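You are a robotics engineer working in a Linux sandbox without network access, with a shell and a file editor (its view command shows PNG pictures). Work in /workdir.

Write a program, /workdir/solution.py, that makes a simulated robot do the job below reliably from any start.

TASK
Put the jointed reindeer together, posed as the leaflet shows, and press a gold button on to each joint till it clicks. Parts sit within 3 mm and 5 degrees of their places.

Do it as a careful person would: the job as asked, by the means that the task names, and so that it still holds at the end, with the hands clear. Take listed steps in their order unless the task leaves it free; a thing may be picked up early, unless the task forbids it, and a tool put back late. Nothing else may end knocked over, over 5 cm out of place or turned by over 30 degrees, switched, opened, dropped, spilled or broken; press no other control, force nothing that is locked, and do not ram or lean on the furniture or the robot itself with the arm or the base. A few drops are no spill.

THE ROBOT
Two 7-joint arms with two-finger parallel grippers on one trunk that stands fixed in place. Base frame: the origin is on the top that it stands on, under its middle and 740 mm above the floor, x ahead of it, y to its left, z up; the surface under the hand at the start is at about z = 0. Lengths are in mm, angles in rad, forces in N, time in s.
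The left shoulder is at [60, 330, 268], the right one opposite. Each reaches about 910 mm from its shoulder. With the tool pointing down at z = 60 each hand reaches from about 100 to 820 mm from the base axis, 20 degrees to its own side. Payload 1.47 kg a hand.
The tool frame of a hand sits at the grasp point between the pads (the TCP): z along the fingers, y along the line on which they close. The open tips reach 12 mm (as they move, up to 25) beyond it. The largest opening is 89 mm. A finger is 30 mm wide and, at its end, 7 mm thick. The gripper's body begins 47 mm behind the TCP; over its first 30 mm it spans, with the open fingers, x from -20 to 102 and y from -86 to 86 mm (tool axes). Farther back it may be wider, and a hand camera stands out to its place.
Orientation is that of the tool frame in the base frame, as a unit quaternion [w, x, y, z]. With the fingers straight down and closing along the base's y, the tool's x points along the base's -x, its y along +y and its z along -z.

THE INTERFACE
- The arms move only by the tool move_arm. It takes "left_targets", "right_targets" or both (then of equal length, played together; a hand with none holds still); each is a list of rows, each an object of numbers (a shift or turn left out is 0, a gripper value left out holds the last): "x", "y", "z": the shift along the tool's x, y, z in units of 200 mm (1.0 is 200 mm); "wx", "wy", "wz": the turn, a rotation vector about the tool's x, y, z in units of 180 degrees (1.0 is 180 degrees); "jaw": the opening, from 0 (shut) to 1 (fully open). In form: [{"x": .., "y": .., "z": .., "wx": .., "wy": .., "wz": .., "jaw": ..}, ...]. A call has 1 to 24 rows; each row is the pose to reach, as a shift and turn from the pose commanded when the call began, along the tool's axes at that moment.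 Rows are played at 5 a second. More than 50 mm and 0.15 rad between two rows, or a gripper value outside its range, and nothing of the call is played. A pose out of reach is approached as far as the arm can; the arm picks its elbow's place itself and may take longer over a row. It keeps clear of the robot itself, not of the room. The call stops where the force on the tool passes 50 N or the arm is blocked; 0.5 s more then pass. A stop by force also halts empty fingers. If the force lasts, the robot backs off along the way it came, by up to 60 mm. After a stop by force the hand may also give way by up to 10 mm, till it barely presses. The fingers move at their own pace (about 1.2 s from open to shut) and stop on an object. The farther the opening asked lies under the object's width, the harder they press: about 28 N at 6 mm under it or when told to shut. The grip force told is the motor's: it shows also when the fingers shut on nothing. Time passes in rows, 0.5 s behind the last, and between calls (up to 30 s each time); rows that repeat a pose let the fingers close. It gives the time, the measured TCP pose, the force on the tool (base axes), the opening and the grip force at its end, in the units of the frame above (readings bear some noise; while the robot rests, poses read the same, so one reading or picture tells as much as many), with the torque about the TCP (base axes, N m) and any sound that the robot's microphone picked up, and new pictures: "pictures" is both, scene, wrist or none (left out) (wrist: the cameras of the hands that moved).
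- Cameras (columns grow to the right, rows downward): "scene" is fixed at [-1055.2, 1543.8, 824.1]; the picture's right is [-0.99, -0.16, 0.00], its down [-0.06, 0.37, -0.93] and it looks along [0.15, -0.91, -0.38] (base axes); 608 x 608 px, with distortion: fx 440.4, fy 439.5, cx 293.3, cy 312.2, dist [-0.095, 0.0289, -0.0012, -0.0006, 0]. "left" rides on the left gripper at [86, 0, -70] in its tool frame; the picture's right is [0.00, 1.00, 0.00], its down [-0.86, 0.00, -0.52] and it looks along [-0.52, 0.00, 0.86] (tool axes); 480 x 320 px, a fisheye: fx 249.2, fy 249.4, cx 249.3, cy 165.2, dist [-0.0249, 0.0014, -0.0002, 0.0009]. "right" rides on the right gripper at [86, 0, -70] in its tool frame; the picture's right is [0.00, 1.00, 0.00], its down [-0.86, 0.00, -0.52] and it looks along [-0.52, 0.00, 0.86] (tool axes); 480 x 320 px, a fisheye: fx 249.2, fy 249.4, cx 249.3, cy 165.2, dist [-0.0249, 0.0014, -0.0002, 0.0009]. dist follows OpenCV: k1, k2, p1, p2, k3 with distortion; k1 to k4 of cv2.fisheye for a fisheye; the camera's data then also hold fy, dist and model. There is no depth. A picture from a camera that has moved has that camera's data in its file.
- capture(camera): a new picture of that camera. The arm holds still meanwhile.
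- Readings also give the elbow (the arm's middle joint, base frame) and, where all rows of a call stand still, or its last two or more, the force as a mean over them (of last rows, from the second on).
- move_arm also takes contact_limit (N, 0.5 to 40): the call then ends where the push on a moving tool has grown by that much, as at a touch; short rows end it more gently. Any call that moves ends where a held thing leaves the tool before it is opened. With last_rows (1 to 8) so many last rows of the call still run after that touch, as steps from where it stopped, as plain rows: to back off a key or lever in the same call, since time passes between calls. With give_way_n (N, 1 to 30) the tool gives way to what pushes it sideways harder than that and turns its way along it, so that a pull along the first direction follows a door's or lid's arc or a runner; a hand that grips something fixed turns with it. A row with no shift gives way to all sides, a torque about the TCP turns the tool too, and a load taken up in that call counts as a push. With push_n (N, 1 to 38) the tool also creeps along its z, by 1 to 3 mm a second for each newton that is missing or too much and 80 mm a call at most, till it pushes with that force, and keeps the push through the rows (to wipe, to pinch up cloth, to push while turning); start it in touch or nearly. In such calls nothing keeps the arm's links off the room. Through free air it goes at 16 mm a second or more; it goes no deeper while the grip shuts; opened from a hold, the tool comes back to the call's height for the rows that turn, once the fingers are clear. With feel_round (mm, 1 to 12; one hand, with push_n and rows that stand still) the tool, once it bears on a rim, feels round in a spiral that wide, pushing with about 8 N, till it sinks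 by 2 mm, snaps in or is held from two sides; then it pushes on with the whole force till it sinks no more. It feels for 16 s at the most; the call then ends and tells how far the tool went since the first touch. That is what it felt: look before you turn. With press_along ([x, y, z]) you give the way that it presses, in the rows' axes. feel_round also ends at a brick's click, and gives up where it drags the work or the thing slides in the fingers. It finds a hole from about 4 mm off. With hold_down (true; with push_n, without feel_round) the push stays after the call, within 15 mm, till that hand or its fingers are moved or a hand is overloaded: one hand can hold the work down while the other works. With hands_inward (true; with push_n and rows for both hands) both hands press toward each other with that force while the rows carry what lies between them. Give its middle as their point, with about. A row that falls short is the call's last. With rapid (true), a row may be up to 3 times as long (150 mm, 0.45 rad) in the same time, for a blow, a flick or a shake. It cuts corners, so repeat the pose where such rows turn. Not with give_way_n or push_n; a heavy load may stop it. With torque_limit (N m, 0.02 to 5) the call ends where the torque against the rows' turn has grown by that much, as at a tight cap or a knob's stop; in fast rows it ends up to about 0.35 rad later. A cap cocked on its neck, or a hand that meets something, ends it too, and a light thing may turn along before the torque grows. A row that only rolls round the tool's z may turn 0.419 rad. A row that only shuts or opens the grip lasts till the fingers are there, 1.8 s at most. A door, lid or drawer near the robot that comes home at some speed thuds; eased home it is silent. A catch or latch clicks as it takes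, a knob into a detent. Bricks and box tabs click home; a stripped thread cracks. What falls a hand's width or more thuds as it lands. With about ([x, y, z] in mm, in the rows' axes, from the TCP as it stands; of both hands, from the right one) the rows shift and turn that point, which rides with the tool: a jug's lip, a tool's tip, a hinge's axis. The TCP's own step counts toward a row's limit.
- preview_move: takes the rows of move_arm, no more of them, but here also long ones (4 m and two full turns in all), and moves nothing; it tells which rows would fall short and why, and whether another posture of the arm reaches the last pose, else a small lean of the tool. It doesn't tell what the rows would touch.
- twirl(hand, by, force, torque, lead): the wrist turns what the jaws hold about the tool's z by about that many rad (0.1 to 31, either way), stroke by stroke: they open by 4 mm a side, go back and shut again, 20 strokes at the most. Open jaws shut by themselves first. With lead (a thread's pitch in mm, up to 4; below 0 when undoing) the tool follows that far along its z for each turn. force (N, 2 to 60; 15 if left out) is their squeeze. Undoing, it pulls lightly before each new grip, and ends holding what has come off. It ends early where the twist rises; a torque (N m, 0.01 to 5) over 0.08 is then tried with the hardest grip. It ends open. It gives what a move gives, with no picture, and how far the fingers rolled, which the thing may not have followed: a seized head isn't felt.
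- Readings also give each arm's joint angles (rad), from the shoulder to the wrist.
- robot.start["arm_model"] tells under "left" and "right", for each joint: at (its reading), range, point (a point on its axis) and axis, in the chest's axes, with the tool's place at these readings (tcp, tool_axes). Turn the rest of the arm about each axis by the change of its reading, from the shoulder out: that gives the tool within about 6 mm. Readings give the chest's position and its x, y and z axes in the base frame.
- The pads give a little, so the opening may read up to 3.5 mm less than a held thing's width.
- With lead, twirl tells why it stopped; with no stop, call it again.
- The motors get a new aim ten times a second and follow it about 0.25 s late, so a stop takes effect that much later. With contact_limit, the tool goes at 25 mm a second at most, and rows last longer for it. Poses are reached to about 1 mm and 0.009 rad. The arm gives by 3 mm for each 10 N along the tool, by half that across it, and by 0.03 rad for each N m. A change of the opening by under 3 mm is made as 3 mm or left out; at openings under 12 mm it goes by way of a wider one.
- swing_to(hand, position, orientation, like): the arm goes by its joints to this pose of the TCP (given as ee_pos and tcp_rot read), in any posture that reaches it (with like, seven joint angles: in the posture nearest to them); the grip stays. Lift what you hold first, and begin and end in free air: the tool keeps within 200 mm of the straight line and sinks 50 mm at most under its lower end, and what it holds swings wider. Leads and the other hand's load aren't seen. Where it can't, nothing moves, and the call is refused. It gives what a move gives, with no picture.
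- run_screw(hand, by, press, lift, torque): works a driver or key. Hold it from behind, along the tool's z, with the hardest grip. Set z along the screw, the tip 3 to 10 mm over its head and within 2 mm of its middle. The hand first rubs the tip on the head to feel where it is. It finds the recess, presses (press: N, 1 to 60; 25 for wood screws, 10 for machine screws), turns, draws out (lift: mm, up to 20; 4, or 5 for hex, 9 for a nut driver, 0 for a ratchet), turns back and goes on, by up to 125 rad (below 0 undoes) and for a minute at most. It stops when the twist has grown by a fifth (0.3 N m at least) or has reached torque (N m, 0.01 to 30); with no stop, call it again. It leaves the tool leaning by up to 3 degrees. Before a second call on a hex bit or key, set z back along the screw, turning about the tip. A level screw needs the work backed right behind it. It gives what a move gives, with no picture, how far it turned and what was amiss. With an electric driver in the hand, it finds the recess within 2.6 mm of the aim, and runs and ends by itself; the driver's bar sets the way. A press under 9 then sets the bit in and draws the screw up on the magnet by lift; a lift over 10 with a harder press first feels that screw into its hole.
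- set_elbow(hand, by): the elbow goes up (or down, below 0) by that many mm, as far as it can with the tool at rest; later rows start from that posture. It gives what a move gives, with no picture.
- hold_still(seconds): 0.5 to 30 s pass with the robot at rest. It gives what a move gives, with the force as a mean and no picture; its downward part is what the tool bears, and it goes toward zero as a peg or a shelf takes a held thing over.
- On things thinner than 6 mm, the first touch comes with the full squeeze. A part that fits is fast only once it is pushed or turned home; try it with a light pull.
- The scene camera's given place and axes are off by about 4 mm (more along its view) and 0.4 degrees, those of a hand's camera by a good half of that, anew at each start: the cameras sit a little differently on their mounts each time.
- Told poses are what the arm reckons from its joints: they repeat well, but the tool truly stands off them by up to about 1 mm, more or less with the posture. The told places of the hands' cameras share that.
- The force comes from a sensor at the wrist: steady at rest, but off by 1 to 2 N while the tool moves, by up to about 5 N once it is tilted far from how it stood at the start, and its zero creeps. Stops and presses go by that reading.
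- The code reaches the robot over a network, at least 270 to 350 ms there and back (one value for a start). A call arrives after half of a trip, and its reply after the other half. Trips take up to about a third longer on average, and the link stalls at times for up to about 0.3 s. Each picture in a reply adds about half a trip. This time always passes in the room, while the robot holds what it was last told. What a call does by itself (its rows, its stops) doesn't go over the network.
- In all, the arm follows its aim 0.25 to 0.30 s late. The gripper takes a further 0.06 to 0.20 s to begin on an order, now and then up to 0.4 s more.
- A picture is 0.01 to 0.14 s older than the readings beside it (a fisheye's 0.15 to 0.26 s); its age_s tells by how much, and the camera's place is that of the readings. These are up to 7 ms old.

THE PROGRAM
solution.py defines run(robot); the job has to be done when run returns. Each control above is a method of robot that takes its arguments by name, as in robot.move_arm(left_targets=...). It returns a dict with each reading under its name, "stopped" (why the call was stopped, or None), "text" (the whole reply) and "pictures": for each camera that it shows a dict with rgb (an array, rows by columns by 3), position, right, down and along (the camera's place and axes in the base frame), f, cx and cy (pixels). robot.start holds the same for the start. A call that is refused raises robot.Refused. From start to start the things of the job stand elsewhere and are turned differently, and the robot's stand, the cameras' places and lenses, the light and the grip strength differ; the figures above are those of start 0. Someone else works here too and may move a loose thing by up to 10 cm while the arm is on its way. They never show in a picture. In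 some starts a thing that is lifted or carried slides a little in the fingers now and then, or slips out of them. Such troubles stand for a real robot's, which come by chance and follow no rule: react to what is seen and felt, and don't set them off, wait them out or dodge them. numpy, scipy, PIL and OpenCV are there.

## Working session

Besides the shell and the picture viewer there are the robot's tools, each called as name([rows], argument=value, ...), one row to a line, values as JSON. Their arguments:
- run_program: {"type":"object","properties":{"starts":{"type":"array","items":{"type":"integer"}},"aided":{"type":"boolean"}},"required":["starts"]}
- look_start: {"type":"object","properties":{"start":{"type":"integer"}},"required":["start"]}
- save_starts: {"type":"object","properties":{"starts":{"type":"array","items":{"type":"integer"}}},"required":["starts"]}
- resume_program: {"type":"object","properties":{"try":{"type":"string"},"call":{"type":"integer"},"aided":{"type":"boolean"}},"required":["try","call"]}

Start 0 reads:
time: 0.0
left_ee_pos: [462.1, -3.7, 283.0]
left_tcp_rot: [0.0, 0.0, 1.0, -0.001]
left_ft_force: [0.0, 0.0, 0.0]
left_ft_torque: [0.0, 0.0, 0.0]
left_grip_width: 88.8
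left_grip_force: 0.0
left_joint angles: [0.48, 0.154, 0.23, 1.7, -0.035, 1.292, -2.424]
left_elbow: [139.0, 274.9, 550.0]
right_ee_pos: [185.8, -709.5, 313.5]
right_tcp_rot: [0.0, 0.001, 1.0, -0.001]
right_ft_force: [0.0, 0.0, 0.0]
right_ft_torque: [0.0, 0.0, 0.0]
right_grip_width: 88.8
right_grip_force: 0.1
right_joint angles: [-1.189, -0.271, -0.052, 2.077, -0.014, 1.333, 1.906]
right_elbow: [46.9, -305.0, 563.9]
chest position: [0.1, 0.2, 267.7]
chest axes: [[1.0, -0.0002, 0.0], [0.0002, 1.0, 0.0], [0.0, 0.0, 1.0]]
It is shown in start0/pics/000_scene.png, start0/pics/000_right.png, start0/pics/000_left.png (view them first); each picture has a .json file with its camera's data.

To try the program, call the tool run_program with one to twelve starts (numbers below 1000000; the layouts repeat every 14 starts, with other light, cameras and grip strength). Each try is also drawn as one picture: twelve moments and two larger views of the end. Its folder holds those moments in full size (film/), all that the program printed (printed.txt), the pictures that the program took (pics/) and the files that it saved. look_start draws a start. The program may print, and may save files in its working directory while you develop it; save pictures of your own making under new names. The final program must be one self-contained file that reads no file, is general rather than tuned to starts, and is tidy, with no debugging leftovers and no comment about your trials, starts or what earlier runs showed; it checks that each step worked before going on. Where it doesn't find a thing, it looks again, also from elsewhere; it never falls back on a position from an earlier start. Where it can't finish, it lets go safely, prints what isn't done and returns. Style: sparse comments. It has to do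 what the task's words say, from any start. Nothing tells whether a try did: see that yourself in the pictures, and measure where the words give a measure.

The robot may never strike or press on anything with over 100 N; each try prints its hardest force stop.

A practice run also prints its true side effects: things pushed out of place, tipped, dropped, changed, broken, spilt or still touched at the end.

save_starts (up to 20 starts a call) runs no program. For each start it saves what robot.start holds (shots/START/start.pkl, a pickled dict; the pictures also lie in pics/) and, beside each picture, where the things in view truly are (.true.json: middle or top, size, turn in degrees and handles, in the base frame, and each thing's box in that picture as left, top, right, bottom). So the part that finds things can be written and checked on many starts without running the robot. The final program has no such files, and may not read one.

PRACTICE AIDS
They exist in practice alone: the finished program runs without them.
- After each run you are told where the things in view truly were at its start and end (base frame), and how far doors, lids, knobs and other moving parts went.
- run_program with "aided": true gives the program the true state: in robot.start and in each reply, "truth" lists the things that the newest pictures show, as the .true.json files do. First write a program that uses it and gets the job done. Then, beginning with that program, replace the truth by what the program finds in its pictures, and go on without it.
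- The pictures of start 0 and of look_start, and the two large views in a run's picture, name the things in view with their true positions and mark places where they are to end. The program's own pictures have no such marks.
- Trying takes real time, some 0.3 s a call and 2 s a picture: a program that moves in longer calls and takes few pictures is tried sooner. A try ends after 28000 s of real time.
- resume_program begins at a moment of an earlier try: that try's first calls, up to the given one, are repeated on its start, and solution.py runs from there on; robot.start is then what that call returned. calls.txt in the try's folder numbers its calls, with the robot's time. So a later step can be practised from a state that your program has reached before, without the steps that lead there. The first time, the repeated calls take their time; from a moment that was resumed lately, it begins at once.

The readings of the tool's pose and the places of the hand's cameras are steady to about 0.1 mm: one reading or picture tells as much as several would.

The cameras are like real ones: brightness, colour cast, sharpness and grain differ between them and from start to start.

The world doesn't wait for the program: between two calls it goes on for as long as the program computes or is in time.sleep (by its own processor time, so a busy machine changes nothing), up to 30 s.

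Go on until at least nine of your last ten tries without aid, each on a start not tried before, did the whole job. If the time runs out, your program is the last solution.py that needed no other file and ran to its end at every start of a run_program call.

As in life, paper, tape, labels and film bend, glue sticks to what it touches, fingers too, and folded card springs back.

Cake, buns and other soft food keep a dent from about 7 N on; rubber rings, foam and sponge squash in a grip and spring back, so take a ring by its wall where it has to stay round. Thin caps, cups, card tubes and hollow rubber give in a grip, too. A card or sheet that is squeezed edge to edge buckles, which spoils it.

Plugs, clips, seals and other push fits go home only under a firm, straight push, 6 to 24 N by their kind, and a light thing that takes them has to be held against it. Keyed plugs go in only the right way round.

```bash
cd /workdir; ls -laR . | head -50; cat start0/pics/*.json; nproc; free -g; python3 -c "import cv2, scipy, numpy; print(cv2.__version__, scipy.__version__, numpy.__version__)"
```

```text
.:
total 16
drwxr-xr-x  4 agent agent 4096 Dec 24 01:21 .
drwxr-xr-x 22 root  root  4096 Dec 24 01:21 ..
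drwxr-xr-x  2 agent agent 4096 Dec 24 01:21 pics
drwxr-xr-x  3 agent agent 4096 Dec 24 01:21 start0

./pics:
total 8
drwxr-xr-x 2 agent agent 4096 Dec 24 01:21 .
drwxr-xr-x 4 agent agent 4096 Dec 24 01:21 ..

./start0:
total 12
drwxr-xr-x 3 agent agent 4096 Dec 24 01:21 .
drwxr-xr-x 4 agent agent 4096 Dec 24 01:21 ..
drwxr-xr-x 2 agent agent 4096 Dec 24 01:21 pics

./start0/pics:
total 888
drwxr-xr-x 2 agent agent   4096 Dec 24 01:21 .
drwxr-xr-x 3 agent agent   4096 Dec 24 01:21 ..
-rw-r--r-- 1 agent agent    268 Jan  1  1970 000_left.json
-rw-r--r-- 1 agent agent 166266 Jan  1  1970 000_left.png
-rw-r--r-- 1 agent agent    270 Jan  1  1970 000_right.json
-rw-r--r-- 1 agent agent 244334 Jan  1  1970 000_right.png
-rw-r--r-- 1 agent agent    276 Jan  1  1970 000_scene.json
-rw-r--r-- 1 agent agent 472827 Jan  1  1970 000_scene.png
{"position": [375.8, -3.3, 353.9], "right": [0.0012, 1.0, -0.003], "down": [0.8551, 0.0005, 0.5184], "along": [0.5184, -0.0032, -0.8551], "f": 249.2, "cx": 249.3, "cy": 165.2, "fy": 249.4, "dist": [-0.0249, 0.0014, -0.0002, 0.0009], "model": "fisheye", "age_s": 0.248}{"position": [99.7, -710.0, 383.0], "right": [0.0019, 1.0, -0.0037], "down": [0.8549, 0.0003, 0.5189], "along": [0.5189, -0.0042, -0.8549], "f": 249.2, "cx": 249.3, "cy": 165.2, "fy": 249.4, "dist": [-0.0249, 0.0014, -0.0002, 0.0009], "model": "fisheye", "age_s": 0.193}{"position": [-1055.2, 1543.8, 824.1], "right": [-0.9865, -0.164, 0.0], "down": [-0.0618, 0.3713, -0.9264], "along": [0.152, -0.9139, -0.3764], "f": 440.4, "cx": 293.3, "cy": 312.2, "fy": 439.5, "dist": [-0.095, 0.0289, -0.0012, -0.0006, 0], "model": "radial", "age_s": 0.059}2
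               total        used        free      shared  buff/cache   available
Mem:               3           0           3           0           0           3
Swap:              0           0           0
4.12.0 1.16.1 2.3.5
```

View /workdir/start0/pics/000_scene.png

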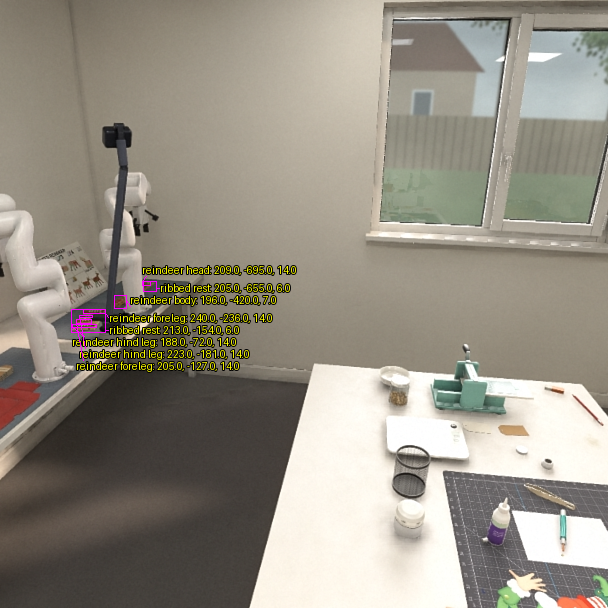

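View /workdir/start0/pics/000_left.png

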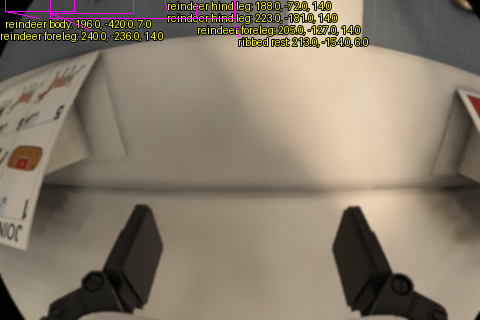

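View /workdir/start0/pics/000_right.png

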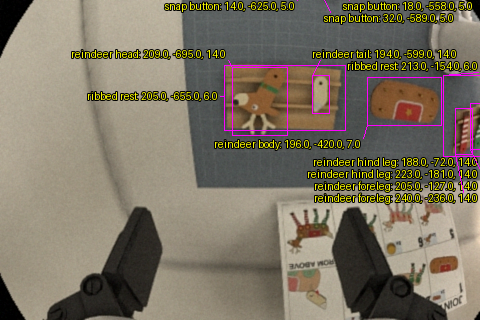

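save_starts(starts=[0,1,2,3,4,5,6,7,8,9,10,11,12,13])

```text
shots/0: start.pkl, pics/000_scene.true.json, pics/000_right.true.json, pics/000_left.true.json
shots/1: start.pkl, pics/000_scene.true.json, pics/000_right.true.json, pics/000_left.true.json
shots/2: start.pkl, pics/000_scene.true.json, pics/000_right.true.json, pics/000_left.true.json
shots/3: start.pkl, pics/000_scene.true.json, pics/000_right.true.json, pics/000_left.true.json
shots/4: start.pkl, pics/000_scene.true.json, pics/000_right.true.json, pics/000_left.true.json
shots/5: start.pkl, pics/000_scene.true.json, pics/000_right.true.json, pics/000_left.true.json
shots/6: start.pkl, pics/000_scene.true.json, pics/000_right.true.json, pics/000_left.true.json
shots/7: start.pkl, pics/000_scene.true.json, pics/000_right.true.json, pics/000_left.true.json
shots/8: start.pkl, pics/000_scene.true.json, pics/000_right.true.json, pics/000_left.true.json
shots/9: start.pkl, pics/000_scene.true.json, pics/000_right.true.json, pics/000_left.true.json
shots/10: start.pkl, pics/000_scene.true.json, pics/000_right.true.json, pics/000_left.true.json
shots/11: start.pkl, pics/000_scene.true.json, pics/000_right.true.json, pics/000_left.true.json
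shots/12: start.pkl, pics/000_scene.true.json, pics/000_right.true.json, pics/000_left.true.json
shots/13: start.pkl, pics/000_scene.true.json, pics/000_right.true.json, pics/000_left.true.json
```

```bash
cd /workdir; ls shots/0/pics; for c in scene right left; do echo $c; cat shots/0/pics/000_$c.true.json; echo; done; python3 -c "
import pickle
d=pickle.load(open('shots/0/start.pkl','rb'))
for k,v in d.items():
    if k=='pictures':
        for c,p in v.items(): print(c,{a:(b if a!='rgb' else b.shape) for a,b in p.items()})
    else: print(k,v)
"
```

```text
000_left.json
000_left.png
000_left.true.json
000_right.json
000_right.png
000_right.true.json
000_scene.json
000_scene.png
000_scene.true.json
scene
{"time_s": 0.0, "things": [{"name": "reindeer body", "centre": [196.0, -420.0, 7.0], "size": [165.0, 71.0, 13.0], "yaw": -91.0, "tilt": 0, "foot_top_z": [0.0, 13.0], "box": [114, 295, 126, 308]}, {"name": "reindeer hind leg", "centre": [188.0, -72.0, 14.0], "size": [29.0, 105.0, 4.0], "yaw": -72.0, "tilt": 0, "foot_top_z": [12.0, 16.0], "box": [72, 324, 96, 327]}, {"name": "reindeer hind leg", "centre": [223.0, -181.0, 14.0], "size": [29.0, 105.0, 4.0], "yaw": -72.0, "tilt": 0, "foot_top_z": [12.0, 16.0], "box": [79, 315, 92, 317]}, {"name": "reindeer foreleg", "centre": [205.0, -127.0, 14.0], "size": [24.0, 104.0, 4.0], "yaw": -72.0, "tilt": 0, "foot_top_z": [12.0, 16.0], "box": [76, 319, 91, 323]}, {"name": "reindeer foreleg", "centre": [240.0, -236.0, 14.0], "size": [24.0, 104.0, 4.0], "yaw": -72.0, "tilt": 0, "foot_top_z": [12.0, 16.0], "box": [83, 309, 105, 313]}, {"name": "reindeer tail", "centre": [194.0, -599.0, 14.0], "size": [24.0, 58.0, 4.0], "yaw": -90.0, "tilt": 0, "foot_top_z": [12.0, 16.0]}, {"name": "reindeer head", "centre": [209.0, -695.0, 14.0], "size":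 [77.0, 109.0, 4.0], "yaw": -90.0, "tilt": 0, "foot_top_z": [12.0, 16.0], "box": [142, 281, 150, 285]}, {"name": "snap button", "centre": [18.0, -558.0, 5.0], "size": [14.0, 14.0, 10.0], "yaw": -86.0, "tilt": 0, "foot_top_z": [0.0, 10.0]}, {"name": "snap button", "centre": [14.0, -625.0, 5.0], "size": [14.0, 14.0, 10.0], "yaw": -87.0, "tilt": 0, "foot_top_z": [0.0, 10.0]}, {"name": "snap button", "centre": [32.0, -589.0, 5.0], "size": [14.0, 14.0, 10.0], "yaw": -86.0, "tilt": 0, "foot_top_z": [0.0, 10.0]}, {"name": "ribbed rest", "centre": [205.0, -655.0, 6.0], "size": [104.0, 180.0, 12.0], "yaw": 0.0, "tilt": 0, "foot_top_z": [0.0, 12.0], "box": [143, 281, 156, 291]}, {"name": "ribbed rest", "centre": [213.0, -154.0, 6.0], "size": [104.0, 224.0, 12.0], "yaw": 18.0, "tilt": 0, "foot_top_z": [0.0, 12.0], "box": [71, 309, 105, 332]}]}
right
{"time_s": 0.0, "things": [{"name": "reindeer body", "centre": [196.0, -420.0, 7.0], "size": [165.0, 71.0, 13.0], "yaw": -91.0, "tilt": 0, "foot_top_z": [0.0, 13.0], "box": [367, 77, 441, 125]}, {"name": "reindeer hind leg", "centre": [188.0, -72.0, 14.0], "size": [29.0, 105.0, 4.0], "yaw": -72.0, "tilt": 0, "foot_top_z": [12.0, 16.0], "box": [493, 94, 512, 140]}, {"name": "reindeer hind leg", "centre": [223.0, -181.0, 14.0], "size": [29.0, 105.0, 4.0], "yaw": -72.0, "tilt": 0, "foot_top_z": [12.0, 16.0], "box": [470, 103, 488, 149]}, {"name": "reindeer foreleg", "centre": [205.0, -127.0, 14.0], "size": [24.0, 104.0, 4.0], "yaw": -72.0, "tilt": 0, "foot_top_z": [12.0, 16.0], "box": [482, 98, 500, 144]}, {"name": "reindeer foreleg", "centre": [240.0, -236.0, 14.0], "size": [24.0, 104.0, 4.0], "yaw": -72.0, "tilt": 0, "foot_top_z": [12.0, 16.0], "box": [455, 108, 472, 154]}, {"name": "reindeer tail", "centre": [194.0, -599.0, 14.0], "size":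 [24.0, 58.0, 4.0], "yaw": -90.0, "tilt": 0, "foot_top_z": [12.0, 16.0], "box": [312, 75, 329, 113]}, {"name": "reindeer head", "centre": [209.0, -695.0, 14.0], "size": [77.0, 109.0, 4.0], "yaw": -90.0, "tilt": 0, "foot_top_z": [12.0, 16.0], "box": [232, 67, 287, 135]}, {"name": "snap button", "centre": [18.0, -558.0, 5.0], "size": [14.0, 14.0, 10.0], "yaw": -86.0, "tilt": 0, "foot_top_z": [0.0, 10.0], "box": [343, -16, 356, -5]}, {"name": "snap button", "centre": [14.0, -625.0, 5.0], "size": [14.0, 14.0, 10.0], "yaw": -87.0, "tilt": 0, "foot_top_z": [0.0, 10.0], "box": [301, -26, 313, -14]}, {"name": "snap button", "centre": [32.0, -589.0, 5.0], "size": [14.0, 14.0, 10.0], "yaw": -86.0, "tilt": 0, "foot_top_z": [0.0, 10.0], "box": [324, -12, 337, -1]}, {"name": "ribbed rest", "centre": [205.0, -655.0, 6.0], "size": [104.0, 180.0, 12.0], "yaw": 0.0, "tilt": 0, "foot_top_z": [0.0, 12.0], "box": [224, 65, 345, 130]}, {"name": "ribbed rest", "centre": [213.0, -154.0, 6.0], "size": [104.0, 224.0, 12.0], "yaw": 18.0, "tilt": 0, "foot_top_z": [0.0, 12.0], "box": [443, 75, 513, 156]}]}
left
{"time_s": 0.0, "things": [{"name": "reindeer body", "centre": [196.0, -420.0, 7.0], "size": [165.0, 71.0, 13.0], "yaw": -91.0, "tilt": 0, "foot_top_z": [0.0, 13.0], "box": [5, -62, 74, 11]}, {"name": "reindeer hind leg", "centre": [188.0, -72.0, 14.0], "size": [29.0, 105.0, 4.0], "yaw": -72.0, "tilt": 0, "foot_top_z": [12.0, 16.0], "box": [167, -109, 224, -54]}, {"name": "reindeer hind leg", "centre": [223.0, -181.0, 14.0], "size": [29.0, 105.0, 4.0], "yaw": -72.0, "tilt": 0, "foot_top_z": [12.0, 16.0], "box": [80, -91, 163, -9]}, {"name": "reindeer foreleg", "centre": [205.0, -127.0, 14.0], "size": [24.0, 104.0, 4.0], "yaw": -72.0, "tilt": 0, "foot_top_z": [12.0, 16.0], "box": [114, -104,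 193, -31]}, {"name": "reindeer foreleg", "centre": [240.0, -236.0, 14.0], "size": [24.0, 104.0, 4.0], "yaw": -72.0, "tilt": 0, "foot_top_z": [12.0, 16.0], "box": [50, -75, 133, 13]}, {"name": "reindeer tail", "centre": [194.0, -599.0, 14.0], "size": [24.0, 58.0, 4.0], "yaw": -90.0, "tilt": 0, "foot_top_z": [12.0, 16.0]}, {"name": "reindeer head", "centre": [209.0, -695.0, 14.0], "size": [77.0, 109.0, 4.0], "yaw": -90.0, "tilt": 0, "foot_top_z": [12.0, 16.0]}, {"name": "snap button", "centre": [18.0, -558.0, 5.0], "size": [14.0, 14.0, 10.0], "yaw": -86.0, "tilt": 0, "foot_top_z": [0.0, 10.0]}, {"name": "snap button", "centre": [14.0, -625.0, 5.0], "size": [14.0, 14.0, 10.0], "yaw": -87.0, "tilt": 0, "foot_top_z": [0.0, 10.0]}, {"name": "snap button", "centre": [32.0, -589.0, 5.0], "size": [14.0, 14.0, 10.0], "yaw": -86.0, "tilt": 0, "foot_top_z": [0.0, 10.0]}, {"name": "ribbed rest", "centre": [205.0, -655.0, 6.0], "size": [104.0, 180.0, 12.0], "yaw": 0.0, "tilt": 0, "foot_top_z": [0.0, 12.0]}, {"name": "ribbed rest", "centre": [213.0, -154.0, 6.0], "size": [104.0, 224.0, 12.0], "yaw": 18.0, "tilt": 0, "foot_top_z": [0.0, 12.0], "box": [50, -110, 234, 18]}]}
stopped None
text time: 0.0
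left_ee_pos: [462.1, -3.7, 283.0]
left_tcp_rot: [0.0, 0.0, 1.0, -0.001]
left_ft_force: [0.0, 0.0, 0.0]
left_ft_torque: [0.0, 0.0, 0.0]
left_grip_width: 88.8
left_grip_force: 0.0
left_joint angles: [0.48, 0.154, 0.23, 1.7, -0.035, 1.292, -2.424]
left_elbow: [139.0, 274.9, 550.0]
right_ee_pos: [185.8, -709.5, 313.5]
right_tcp_rot: [0.0, 0.001, 1.0, -0.001]
right_ft_force: [0.0, 0.0, 0.0]
right_ft_torque: [0.0, 0.0, 0.0]
right_grip_width: 88.8
right_grip_force: 0.1
right_joint angles: [-1.189, -0.271, -0.052, 2.077, -0.014, 1.333, 1.906]
right_elbow: [46.9, -305.0, 563.9]
chest position: [0.1, 0.2, 267.7]
chest axes: [[1.0, -0.0002, 0.0], [0.0002, 1.0, 0.0], [0.0, 0.0, 1.0]]
time 0.0
left_ee_pos [462.1, -3.7, 283.0]
left_tcp_rot [0.0, 0.0, 1.0, -0.001]
left_ft_force [0.0, 0.0, 0.0]
left_ft_torque [0.0, 0.0, 0.0]
left_grip_width 88.8
left_grip_force 0.0
left_joint angles [0.48, 0.154, 0.23, 1.7, -0.035, 1.292, -2.424]
left_elbow [139.0, 274.9, 550.0]
right_ee_pos [185.8, -709.5, 313.5]
right_tcp_rot [0.0, 0.001, 1.0, -0.001]
right_ft_force [0.0, 0.0, 0.0]
right_ft_torque [0.0, 0.0, 0.0]
right_grip_width 88.8
right_grip_force 0.1
right_joint angles [-1.189, -0.271, -0.052, 2.077, -0.014, 1.333, 1.906]
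right_elbow [46.9, -305.0, 563.9]
chest position [0.1, 0.2, 267.7]
chest axes [[1.0, -0.0002, 0.0], [0.0002, 1.0, 0.0], [0.0, 0.0, 1.0]]
scene {'position': array([-1055.2,  1543.8,   824.1]), 'right': array([-0.9865, -0.164 ,  0.    ]), 'down': array([-0.0618,  0.3713, -0.9264]), 'along': array([ 0.152 , -0.9139, -0.3764]), 'f': 440.4, 'cx': 293.3, 'cy': 312.2, 'fy': 439.5, 'dist': array([-0.095 ,  0.0289, -0.0012, -0.0006,  0.    ]), 'model': 'radial', 'age_s': 0.059, 'rgb': (608, 608, 3)}
right {'position': array([  99.7, -710. ,  383. ]), 'right': array([ 0.0019,  1.    , -0.0037]), 'down': array([8.549e-01, 3.000e-04, 5.189e-01]), 'along': array([ 0.5189, -0.0042, -0.8549]), 'f': 249.2, 'cx': 249.3, 'cy': 165.2, 'fy': 249.4, 'dist': array([-0.0249,  0.0014, -0.0002,  0.0009]), 'model': 'fisheye', 'age_s': 0.193, 'rgb': (320, 480, 3)}
left {'position': array([375.8,  -3.3, 353.9]), 'right': array([ 0.0012,  1.    , -0.003 ]), 'down': array([8.551e-01, 5.000e-04, 5.184e-01]), 'along': array([ 0.5184, -0.0032, -0.8551]), 'f': 249.2, 'cx': 249.3, 'cy': 165.2, 'fy': 249.4, 'dist': array([-0.0249,  0.0014, -0.0002,  0.0009]), 'model': 'fisheye', 'age_s': 0.248, 'rgb': (320, 480, 3)}
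arm_model {'left': {'at': [0.48049, 0.15411, 0.23038, 1.69978, -0.03578, 1.29137, -2.42356], 'range': [[-3.05433, 3.05433], [-2.02458, 2.05949], [-3.05433, 3.05433], [-0.05236, 3.15905], [-3.05433, 3.05433], [-1.65806, 3.10669], [-3.05433, 3.05433]], 'point': [[60.0, 330.0, 0.0], [60.0, 330.0, 0.0], [99.9, 309.2, 289.6], [139.1, 275.2, 281.7], [405.0, 46.7, 261.9], [405.0, 46.7, 261.9], [462.2, -3.4, 165.0]], 'axis': [[0.0, 0.0, -1.0], [0.4622, 0.8868, 0.0], [-0.1361, 0.0709, -0.9882], [0.6501, 0.7591, -0.035], [-0.7239, 0.6326, 0.2752], [0.6579, 0.7531, -0.0007], [0.0, 0.0009, 1.0]], 'slides': [False, False, False, False, False, False, False], 'tcp': [462.2, -3.6, 15.2], 'tool_axes': [[-1.0, 0.0, 0.0], [0.0, 1.0, -0.0009], [0.0, -0.0009, -1.0]]}, 'right': {'at': [-1.18909, -0.27053, -0.05323, 2.07607, -0.01449, 1.33396, 1.90538], 'range': [[-3.05433, 3.05433], [-2.02458, 2.05949], [-3.05433, 3.05433], [-0.05236, 3.15905], [-3.05433, 3.05433], [-1.65806, 3.10669], [-3.05433, 3.05433]], 'point': [[60.0, -330.0, 0.0], [60.0, -330.0, 0.0], [30.8, -257.3, 282.4], [47.1, -305.3, 296.4], [161.1, -637.4, 292.0], [161.1, -637.4, 292.0], [186.0, -709.3, 195.1]], 'axis': [[0.0, 0.0, 1.0], [0.928, 0.3725, 0.0], [-0.0995, 0.248, 0.9636], [0.9458, 0.3244, 0.0142], [0.3187, -0.9188, -0.233], [0.9448, 0.3277, 0.0001], [0.0006, -0.0016, -1.0]], 'slides': [False, False, False, False, False, False, False], 'tcp': [186.1, -709.6, 45.3], 'tool_axes': [[-1.0, 0.0008, -0.0006], [0.0008, 1.0, -0.0016], [0.0006, -0.0016, -1.0]]}}
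```

```bash
cd /workdir; python3 -c "
import pickle,json
for s in range(14):
    d=pickle.load(open(f'shots/{s}/start.pkl','rb'))
    print('---',s,d['left_ee_pos'],d['left_tcp_rot'],d['right_ee_pos'],d['right_tcp_rot'],d['pictures']['scene']['position'], d['chest position'])
    seen={}
    for c in ['scene','left','right']:
        for t in json.load(open(f'shots/{s}/pics/000_{c}.true.json'))['things']:
            seen[(t['name'],tuple(t['centre']))]=t
    for t in seen.values(): print('  ',t['name'],t['centre'],t['size'],t['yaw'],{k:v for k,v in t.items() if k not in ('name','centre','size','yaw','box','tilt','foot_top_z')})
"
python3 -c "
from PIL import Image
for c,(w,h) in dict(right=(480,320),left=(480,320),scene=(608,608)).items():
    im=Image.new('RGB',(w*4,h*4))
    for s in range(14): im.paste(Image.open(f'shots/{s}/pics/000_{c}.png'),((s%4)*w,(s//4)*h))
    if c=='scene': im=im.resize((1800,1800))
    im.save(f'/tmp/m_{c}.png')
"
```

```text
--- 0 [462.1, -3.7, 283.0] [0.0, 0.0, 1.0, -0.001] [185.8, -709.5, 313.5] [0.0, 0.001, 1.0, -0.001] [-1055.2  1543.8   824.1] [0.1, 0.2, 267.7]
   reindeer body [196.0, -420.0, 7.0] [165.0, 71.0, 13.0] -91.0 {}
   reindeer hind leg [188.0, -72.0, 14.0] [29.0, 105.0, 4.0] -72.0 {}
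   reindeer hind leg [223.0, -181.0, 14.0] [29.0, 105.0, 4.0] -72.0 {}
   reindeer foreleg [205.0, -127.0, 14.0] [24.0, 104.0, 4.0] -72.0 {}
   reindeer foreleg [240.0, -236.0, 14.0] [24.0, 104.0, 4.0] -72.0 {}
   reindeer tail [194.0, -599.0, 14.0] [24.0, 58.0, 4.0] -90.0 {}
   reindeer head [209.0, -695.0, 14.0] [77.0, 109.0, 4.0] -90.0 {}
   snap button [18.0, -558.0, 5.0] [14.0, 14.0, 10.0] -86.0 {}
   snap button [14.0, -625.0, 5.0] [14.0, 14.0, 10.0] -87.0 {}
   snap button [32.0, -589.0, 5.0] [14.0, 14.0, 10.0] -86.0 {}
   ribbed rest [205.0, -655.0, 6.0] [104.0, 180.0, 12.0] 0.0 {}
   ribbed rest [213.0, -154.0, 6.0] [104.0, 224.0, 12.0] 18.0 {}
--- 1 [553.1, 7.9, 236.2] [0.0, 0.0, 1.0, 0.0] [438.9, -466.8, 242.9] [0.001, -0.003, 1.0, 0.0] [-108.4  -23.5  781.3] [0.1, -0.1, 268.1]
   reindeer body [144.0, -75.0, 7.0] [165.0, 71.0, 13.0] 93.0 {}
   reindeer hind leg [215.0, -455.0, 14.0] [29.0, 105.0, 4.0] 91.0 {}
   reindeer hind leg [213.0, -341.0, 14.0] [29.0, 105.0, 4.0] 91.0 {}
   reindeer foreleg [214.0, -397.0, 14.0] [24.0, 104.0, 4.0] 91.0 {}
   reindeer foreleg [212.0, -283.0, 14.0] [24.0, 104.0, 4.0] 91.0 {}
   reindeer tail [231.0, 81.0, 14.0] [24.0, 58.0, 4.0] 91.0 {}
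   reindeer head [214.0, 177.0, 14.0] [77.0, 109.0, 4.0] 91.0 {}
   snap button [288.0, 18.0, 5.0] [14.0, 14.0, 10.0] 99.0 {}
   snap button [288.0, -201.0, 5.0] [14.0, 14.0, 10.0] 69.0 {}
   snap button [312.0, 105.0, 5.0] [14.0, 14.0, 10.0] 107.0 {}
   snap button [331.0, -169.0, 5.0] [14.0, 14.0, 10.0] 91.0 {}
   snap button [368.0, 130.0, 5.0] [14.0, 14.0, 10.0] 87.0 {}
   snap button [372.0, -349.0, 5.0] [14.0, 14.0, 10.0] 56.0 {}
   ribbed rest [214.0, -369.0, 6.0] [104.0, 224.0, 12.0] -179.0 {}
   ribbed rest [218.0, 137.0, 6.0] [104.0, 180.0, 12.0] -179.0 {}
--- 2 [391.7, 246.3, 336.7] [0.0, 0.0, 1.0, 0.0] [435.4, -157.1, 272.8] [0.0, 0.001, 1.0, 0.001] [-1571.6  1249.   1418.6] [0.0, -0.1, 268.0]
   reindeer body [192.0, 2.0, 7.0] [165.0, 71.0, 13.0] -87.0 {}
   reindeer hind leg [186.0, 339.0, 14.0] [29.0, 105.0, 4.0] -84.0 {}
   reindeer hind leg [198.0, 226.0, 14.0] [29.0, 105.0, 4.0] -84.0 {}
   reindeer foreleg [192.0, 282.0, 14.0] [24.0, 104.0, 4.0] -84.0 {}
   reindeer foreleg [204.0, 169.0, 14.0] [24.0, 104.0, 4.0] -84.0 {}
   reindeer tail [233.0, -185.0, 14.0] [24.0, 58.0, 4.0] -58.0 {}
   reindeer head [297.0, -258.0, 14.0] [77.0, 109.0, 4.0] -58.0 {}
   snap button [113.0, -170.0, 5.0] [14.0, 14.0, 10.0] -89.0 {}
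   snap button [134.0, -131.0, 5.0] [14.0, 14.0, 10.0] -68.0 {}
   snap button [39.0, 142.0, 5.0] [14.0, 14.0, 10.0] -127.0 {}
   snap button [53.0, -145.0, 5.0] [14.0, 14.0, 10.0] -105.0 {}
   snap button [78.0, 226.0, 5.0] [14.0, 14.0, 10.0] -121.0 {}
   leaflet [501.0, -8.0, 131.0] [420.0, 193.0, 265.0] -88.0 {}
   ribbed rest [273.0, -226.0, 6.0] [104.0, 180.0, 12.0] 32.0 {}
   ribbed rest [195.0, 254.0, 6.0] [104.0, 224.0, 12.0] 6.0 {}
--- 3 [453.8, -91.7, 241.1] [0.0, 0.0, 1.0, -0.001] [68.5, -730.8, 322.2] [0.0, 0.001, 1.0, 0.001] [-920.5 1081.9 1015.5] [0.1, 0.2, 268.1]
   reindeer body [192.0, -386.0, 7.0] [165.0, 71.0, 13.0] -108.0 {}
   reindeer hind leg [140.0, -57.0, 14.0] [29.0, 105.0, 4.0] -73.0 {}
   reindeer hind leg [173.0, -166.0, 14.0] [29.0, 105.0, 4.0] -73.0 {}
   reindeer foreleg [156.0, -113.0, 14.0] [24.0, 104.0, 4.0] -73.0 {}
   reindeer foreleg [190.0, -222.0, 14.0] [24.0, 104.0, 4.0] -73.0 {}
   reindeer tail [209.0, -583.0, 14.0] [24.0, 58.0, 4.0] -69.0 {}
   reindeer head [258.0, -668.0, 14.0] [77.0, 109.0, 4.0] -69.0 {}
   snap button [96.0, -607.0, 5.0] [14.0, 14.0, 10.0] -118.0 {}
   snap button [-3.0, -226.0, 5.0] [14.0, 14.0, 10.0] -112.0 {}
   snap button [105.0, -661.0, 5.0] [14.0, 14.0, 10.0] -124.0 {}
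   snap button [-7.0, -132.0, 5.0] [14.0, 14.0, 10.0] -104.0 {}
   snap button [9.0, -523.0, 5.0] [14.0, 14.0, 10.0] -127.0 {}
   snap button [8.0, -88.0, 5.0] [14.0, 14.0, 10.0] -98.0 {}
   ribbed rest [240.0, -631.0, 6.0] [104.0, 180.0, 12.0] 21.0 {}
   leaflet [513.0, -429.0, 131.0] [420.0, 193.0, 265.0] -93.0 {}
   ribbed rest [164.0, -139.0, 6.0] [104.0, 224.0, 12.0] 17.0 {}
--- 4 [462.2, -27.5, 321.4] [0.0, 0.0, 1.0, 0.0] [68.0, -730.4, 236.5] [0.0, 0.0, 1.0, 0.0] [-1719.7  1464.4  1420.3] [-0.1, 0.2, 267.8]
   reindeer body [214.0, -278.0, 7.0] [165.0, 71.0, 13.0] -57.0 {}
   reindeer hind leg [234.0, 38.0, 14.0] [29.0, 105.0, 4.0] -98.0 {}
   reindeer hind leg [218.0, -75.0, 14.0] [29.0, 105.0, 4.0] -98.0 {}
   reindeer foreleg [225.0, -19.0, 14.0] [24.0, 104.0, 4.0] -98.0 {}
   reindeer foreleg [209.0, -132.0, 14.0] [24.0, 104.0, 4.0] -98.0 {}
   reindeer tail [276.0, -465.0, 14.0] [24.0, 58.0, 4.0] -93.0 {}
   reindeer head [286.0, -561.0, 14.0] [77.0, 109.0, 4.0] -93.0 {}
   snap button [92.0, -500.0, 5.0] [14.0, 14.0, 10.0] -82.0 {}
   snap button [148.0, -575.0, 5.0] [14.0, 14.0, 10.0] -60.0 {}
   snap button [48.0, -486.0, 5.0] [14.0, 14.0, 10.0] -62.0 {}
   leaflet [492.0, -225.0, 131.0] [420.0, 193.0, 265.0] -88.0 {}
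   ribbed rest [285.0, -521.0, 6.0] [104.0, 180.0, 12.0] -3.0 {}
   ribbed rest [221.0, -47.0, 6.0] [104.0, 224.0, 12.0] -8.0 {}
--- 5 [381.0, 262.0, 342.4] [0.0, 0.001, 1.0, 0.0] [449.3, -111.5, 261.8] [0.001, 0.0, 1.0, -0.001] [-98.    5.8 785.8] [0.0, -0.2, 268.1]
   reindeer body [140.0, 31.0, 7.0] [165.0, 71.0, 13.0] -60.0 {}
   reindeer hind leg [230.0, 372.0, 14.0] [29.0, 105.0, 4.0] -97.0 {}
   reindeer hind leg [216.0, 259.0, 14.0] [29.0, 105.0, 4.0] -97.0 {}
   reindeer foreleg [222.0, 315.0, 14.0] [24.0, 104.0, 4.0] -97.0 {}
   reindeer foreleg [209.0, 201.0, 14.0] [24.0, 104.0, 4.0] -97.0 {}
   reindeer tail [194.0, -181.0, 14.0] [24.0, 58.0, 4.0] -75.0 {}
   reindeer head [234.0, -270.0, 14.0] [77.0, 109.0, 4.0] -75.0 {}
   snap button [-17.0, -106.0, 5.0] [14.0, 14.0, 10.0] -86.0 {}
   snap button [72.0, 182.0, 5.0] [14.0, 14.0, 10.0] -63.0 {}
   snap button [89.0, -137.0, 5.0] [14.0, 14.0, 10.0] -53.0 {}
   snap button [37.0, 248.0, 5.0] [14.0, 14.0, 10.0] -84.0 {}
   snap button [74.0, -201.0, 5.0] [14.0, 14.0, 10.0] -104.0 {}
   snap button [78.0, 215.0, 5.0] [14.0, 14.0, 10.0] -85.0 {}
   leaflet [517.0, -46.0, 131.0] [420.0, 193.0, 265.0] -95.0 {}
   ribbed rest [221.0, -232.0, 6.0] [104.0, 180.0, 12.0] 15.0 {}
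   ribbed rest [219.0, 287.0, 6.0] [104.0, 224.0, 12.0] -7.0 {}
--- 6 [347.0, 180.7, 328.6] [0.0, 0.001, 1.0, 0.002] [368.2, -134.0, 339.2] [0.0, 0.0, 1.0, 0.0] [-107.6    3.   778.3] [-0.1, -0.2, 268.1]
   reindeer body [208.0, 11.0, 7.0] [165.0, 71.0, 13.0] -98.0 {}
   reindeer hind leg [192.0, 385.0, 14.0] [29.0, 105.0, 4.0] -85.0 {}
   reindeer hind leg [201.0, 272.0, 14.0] [29.0, 105.0, 4.0] -85.0 {}
   reindeer foreleg [196.0, 328.0, 14.0] [24.0, 104.0, 4.0] -85.0 {}
   reindeer foreleg [205.0, 214.0, 14.0] [24.0, 104.0, 4.0] -85.0 {}
   reindeer tail [253.0, -197.0, 14.0] [24.0, 58.0, 4.0] -115.0 {}
   reindeer head [227.0, -290.0, 14.0] [77.0, 109.0, 4.0] -115.0 {}
   snap button [20.0, -75.0, 5.0] [14.0, 14.0, 10.0] -105.0 {}
   snap button [71.0, 189.0, 5.0] [14.0, 14.0, 10.0] -54.0 {}
   snap button [95.0, -182.0, 5.0] [14.0, 14.0, 10.0] -53.0 {}
   snap button [25.0, 257.0, 5.0] [14.0, 14.0, 10.0] -110.0 {}
   snap button [90.0, -257.0, 5.0] [14.0, 14.0, 10.0] -89.0 {}
   snap button [25.0, 215.0, 5.0] [14.0, 14.0, 10.0] -80.0 {}
   leaflet [511.0, -23.0, 131.0] [420.0, 193.0, 265.0] -94.0 {}
   ribbed rest [198.0, 300.0, 6.0] [104.0, 224.0, 12.0] 5.0 {}
   ribbed rest [241.0, -253.0, 6.0] [104.0, 180.0, 12.0] -25.0 {}
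--- 7 [385.0, -71.1, 339.1] [0.0, 0.001, 1.0, 0.0] [68.4, -730.6, 281.3] [0.0, 0.0, 1.0, 0.0] [-1529.7   997.3  1306.1] [-0.0, 0.2, 267.9]
   reindeer body [186.0, -363.0, 7.0] [165.0, 71.0, 13.0] -91.0 {}
   reindeer hind leg [169.0, -49.0, 14.0] [29.0, 105.0, 4.0] -103.0 {}
   reindeer hind leg [144.0, -160.0, 14.0] [29.0, 105.0, 4.0] -103.0 {}
   reindeer foreleg [156.0, -105.0, 14.0] [24.0, 104.0, 4.0] -103.0 {}
   reindeer foreleg [130.0, -216.0, 14.0] [24.0, 104.0, 4.0] -103.0 {}
   reindeer tail [174.0, -605.0, 14.0] [24.0, 58.0, 4.0] -98.0 {}
   reindeer head [177.0, -702.0, 14.0] [77.0, 109.0, 4.0] -98.0 {}
   snap button [176.0, -509.0, 5.0] [14.0, 14.0, 10.0] -101.0 {}
   snap button [-13.0, -244.0, 5.0] [14.0, 14.0, 10.0] -65.0 {}
   snap button [31.0, -474.0, 5.0] [14.0, 14.0, 10.0] -77.0 {}
   snap button [23.0, -200.0, 5.0] [14.0, 14.0, 10.0] -69.0 {}
   snap button [-7.0, -562.0, 5.0] [14.0, 14.0, 10.0] -68.0 {}
   snap button [6.0, -111.0, 5.0] [14.0, 14.0, 10.0] -86.0 {}
   ribbed rest [179.0, -662.0, 6.0] [104.0, 180.0, 12.0] -8.0 {}
   leaflet [514.0, -256.0, 131.0] [420.0, 193.0, 265.0] -89.0 {}
   ribbed rest [150.0, -132.0, 6.0] [104.0, 224.0, 12.0] -13.0 {}
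--- 8 [419.2, 196.3, 298.4] [0.0, 0.0, 1.0, 0.0] [416.4, -201.7, 290.9] [0.0, 0.0, 1.0, 0.0] [-1250.6  -591.   1321.3] [-0.0, 0.0, 268.0]
   reindeer body [214.0, -5.0, 7.0] [165.0, 71.0, 13.0] -62.0 {}
   reindeer hind leg [268.0, 360.0, 14.0] [29.0, 105.0, 4.0] -83.0 {}
   reindeer hind leg [282.0, 247.0, 14.0] [29.0, 105.0, 4.0] -83.0 {}
   reindeer foreleg [274.0, 303.0, 14.0] [24.0, 104.0, 4.0] -83.0 {}
   reindeer foreleg [288.0, 190.0, 14.0] [24.0, 104.0, 4.0] -83.0 {}
   reindeer tail [182.0, -182.0, 14.0] [24.0, 58.0, 4.0] -97.0 {}
   reindeer head [186.0, -279.0, 14.0] [77.0, 109.0, 4.0] -97.0 {}
   snap button [157.0, 166.0, 5.0] [14.0, 14.0, 10.0] -99.0 {}
   leaflet [509.0, -15.0, 131.0] [420.0, 193.0, 265.0] -88.0 {}
   ribbed rest [278.0, 275.0, 6.0] [104.0, 224.0, 12.0] 7.0 {}
   ribbed rest [187.0, -239.0, 6.0] [104.0, 180.0, 12.0] -7.0 {}
--- 9 [516.2, -10.1, 273.7] [-0.001, -0.001, 1.0, 0.0] [68.6, -730.6, 297.2] [0.0, -0.001, 1.0, 0.0] [-1652.3  1401.1  1471.5] [0.2, -0.0, 268.1]
   reindeer body [212.0, -362.0, 7.0] [165.0, 71.0, 13.0] -119.0 {}
   reindeer hind leg [140.0, -7.0, 14.0] [29.0, 105.0, 4.0] -75.0 {}
   reindeer hind leg [170.0, -117.0, 14.0] [29.0, 105.0, 4.0] -75.0 {}
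   reindeer foreleg [154.0, -63.0, 14.0] [24.0, 104.0, 4.0] -75.0 {}
   reindeer foreleg [185.0, -173.0, 14.0] [24.0, 104.0, 4.0] -75.0 {}
   reindeer tail [191.0, -579.0, 14.0] [24.0, 58.0, 4.0] -75.0 {}
   reindeer head [231.0, -668.0, 14.0] [77.0, 109.0, 4.0] -75.0 {}
   snap button [-6.0, -467.0, 5.0] [14.0, 14.0, 10.0] -128.0 {}
   snap button [-15.0, -194.0, 5.0] [14.0, 14.0, 10.0] -75.0 {}
   snap button [80.0, -656.0, 5.0] [14.0, 14.0, 10.0] -76.0 {}
   snap button [-7.0, -605.0, 5.0] [14.0, 14.0, 10.0] -102.0 {}
   ribbed rest [217.0, -630.0, 6.0] [104.0, 180.0, 12.0] 15.0 {}
   leaflet [509.0, -341.0, 131.0] [420.0, 193.0, 265.0] -85.0 {}
--- 10 [354.0, 167.4, 337.6] [0.0, 0.0, 1.0, 0.0] [427.1, -178.0, 267.1] [0.0, 0.0, 1.0, 0.0] [-1.031e+02  6.000e-01  7.815e+02] [0.2, 0.0, 268.0]
   reindeer body [192.0, -23.0, 7.0] [165.0, 71.0, 13.0] -91.0 {}
   reindeer hind leg [305.0, 335.0, 14.0] [29.0, 105.0, 4.0] -109.0 {}
   reindeer hind leg [267.0, 228.0, 14.0] [29.0, 105.0, 4.0] -109.0 {}
   reindeer foreleg [285.0, 281.0, 14.0] [24.0, 104.0, 4.0] -109.0 {}
   reindeer foreleg [247.0, 174.0, 14.0] [24.0, 104.0, 4.0] -109.0 {}
   reindeer tail [204.0, -204.0, 14.0] [24.0, 58.0, 4.0] -85.0 {}
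   reindeer head [228.0, -298.0, 14.0] [77.0, 109.0, 4.0] -85.0 {}
   snap button [32.0, -131.0, 5.0] [14.0, 14.0, 10.0] -70.0 {}
   snap button [164.0, 278.0, 5.0] [14.0, 14.0, 10.0] -112.0 {}
   snap button [47.0, -176.0, 5.0] [14.0, 14.0, 10.0] -73.0 {}
   snap button [140.0, 242.0, 5.0] [14.0, 14.0, 10.0] -115.0 {}
   snap button [75.0, -222.0, 5.0] [14.0, 14.0, 10.0] -99.0 {}
   snap button [27.0, 210.0, 5.0] [14.0, 14.0, 10.0] -115.0 {}
   leaflet [506.0, -10.0, 131.0] [420.0, 193.0, 265.0] -90.0 {}
   ribbed rest [221.0, -258.0, 6.0] [104.0, 180.0, 12.0] 5.0 {}
   ribbed rest [276.0, 255.0, 6.0] [104.0, 224.0, 12.0] -19.0 {}
--- 11 [460.2, -45.4, 272.7] [0.0, 0.0, 1.0, 0.0] [68.0, -730.3, 334.1] [-0.001, 0.0, 1.0, 0.0] [-108.4  -38.6  787.7] [0.1, 0.2, 268.0]
   reindeer body [203.0, -359.0, 7.0] [165.0, 71.0, 13.0] -78.0 {}
   reindeer hind leg [216.0, -49.0, 14.0] [29.0, 105.0, 4.0] -56.0 {}
   reindeer hind leg [280.0, -143.0, 14.0] [29.0, 105.0, 4.0] -56.0 {}
   reindeer foreleg [248.0, -97.0, 14.0] [24.0, 104.0, 4.0] -56.0 {}
   reindeer foreleg [311.0, -191.0, 14.0] [24.0, 104.0, 4.0] -56.0 {}
   reindeer tail [281.0, -547.0, 14.0] [24.0, 58.0, 4.0] -112.0 {}
   reindeer head [259.0, -641.0, 14.0] [77.0, 109.0, 4.0] -112.0 {}
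   snap button [126.0, -460.0, 5.0] [14.0, 14.0, 10.0] -60.0 {}
   snap button [-13.0, -512.0, 5.0] [14.0, 14.0, 10.0] -76.0 {}
   snap button [-11.0, -210.0, 5.0] [14.0, 14.0, 10.0] -68.0 {}
   snap button [150.0, -596.0, 5.0] [14.0, 14.0, 10.0] -118.0 {}
   ribbed rest [263.0, -120.0, 6.0] [104.0, 224.0, 12.0] 34.0 {}
   ribbed rest [271.0, -603.0, 6.0] [104.0, 180.0, 12.0] -22.0 {}
   leaflet [508.0, -448.0, 131.0] [420.0, 193.0, 265.0] -85.0 {}
--- 12 [433.7, 161.7, 295.3] [0.0, 0.001, 1.0, 0.002] [430.9, -169.7, 298.5] [0.0, 0.001, 1.0, 0.0] [-1253.2  -560.9  1364. ] [-0.1, -0.0, 268.1]
   reindeer body [147.0, 11.0, 7.0] [165.0, 71.0, 13.0] -56.0 {}
   reindeer hind leg [260.0, 346.0, 14.0] [29.0, 105.0, 4.0] -115.0 {}
   reindeer hind leg [212.0, 242.0, 14.0] [29.0, 105.0, 4.0] -115.0 {}
   reindeer foreleg [236.0, 294.0, 14.0] [24.0, 104.0, 4.0] -115.0 {}
   reindeer foreleg [188.0, 190.0, 14.0] [24.0, 104.0, 4.0] -115.0 {}
   reindeer tail [236.0, -202.0, 14.0] [24.0, 58.0, 4.0] -119.0 {}
   reindeer head [202.0, -293.0, 14.0] [77.0, 109.0, 4.0] -119.0 {}
   leaflet [521.0, -47.0, 131.0] [420.0, 193.0, 265.0] -91.0 {}
   ribbed rest [219.0, -257.0, 6.0] [104.0, 180.0, 12.0] -29.0 {}
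   ribbed rest [224.0, 268.0, 6.0] [104.0, 224.0, 12.0] -25.0 {}
--- 13 [388.0, -51.8, 281.8] [0.0, 0.0, 1.0, 0.0] [68.6, -730.6, 241.7] [0.0, -0.001, 1.0, 0.0] [-1378.8   941.7  1474.6] [-0.0, -0.1, 267.9]
   reindeer body [206.0, -375.0, 7.0] [165.0, 71.0, 13.0] -101.0 {}
   reindeer hind leg [229.0, -34.0, 14.0] [29.0, 105.0, 4.0] -98.0 {}
   reindeer hind leg [212.0, -147.0, 14.0] [29.0, 105.0, 4.0] -98.0 {}
   reindeer foreleg [220.0, -91.0, 14.0] [24.0, 104.0, 4.0] -98.0 {}
   reindeer foreleg [203.0, -204.0, 14.0] [24.0, 104.0, 4.0] -98.0 {}
   reindeer tail [234.0, -562.0, 14.0] [24.0, 58.0, 4.0] -98.0 {}
   reindeer head [235.0, -660.0, 14.0] [77.0, 109.0, 4.0] -98.0 {}
   snap button [86.0, -520.0, 5.0] [14.0, 14.0, 10.0] -87.0 {}
   snap button [114.0, -218.0, 5.0] [14.0, 14.0, 10.0] -72.0 {}
   snap button [8.0, -507.0, 5.0] [14.0, 14.0, 10.0] -65.0 {}
   snap button [9.0, -237.0, 5.0] [14.0, 14.0, 10.0] -86.0 {}
   snap button [17.0, -663.0, 5.0] [14.0, 14.0, 10.0] -77.0 {}
   ribbed rest [238.0, -620.0, 6.0] [104.0, 180.0, 12.0] -8.0 {}
   ribbed rest [215.0, -119.0, 6.0] [104.0, 224.0, 12.0] -8.0 {}
   leaflet [518.0, -335.0, 131.0] [420.0, 193.0, 265.0] -89.0 {}
```

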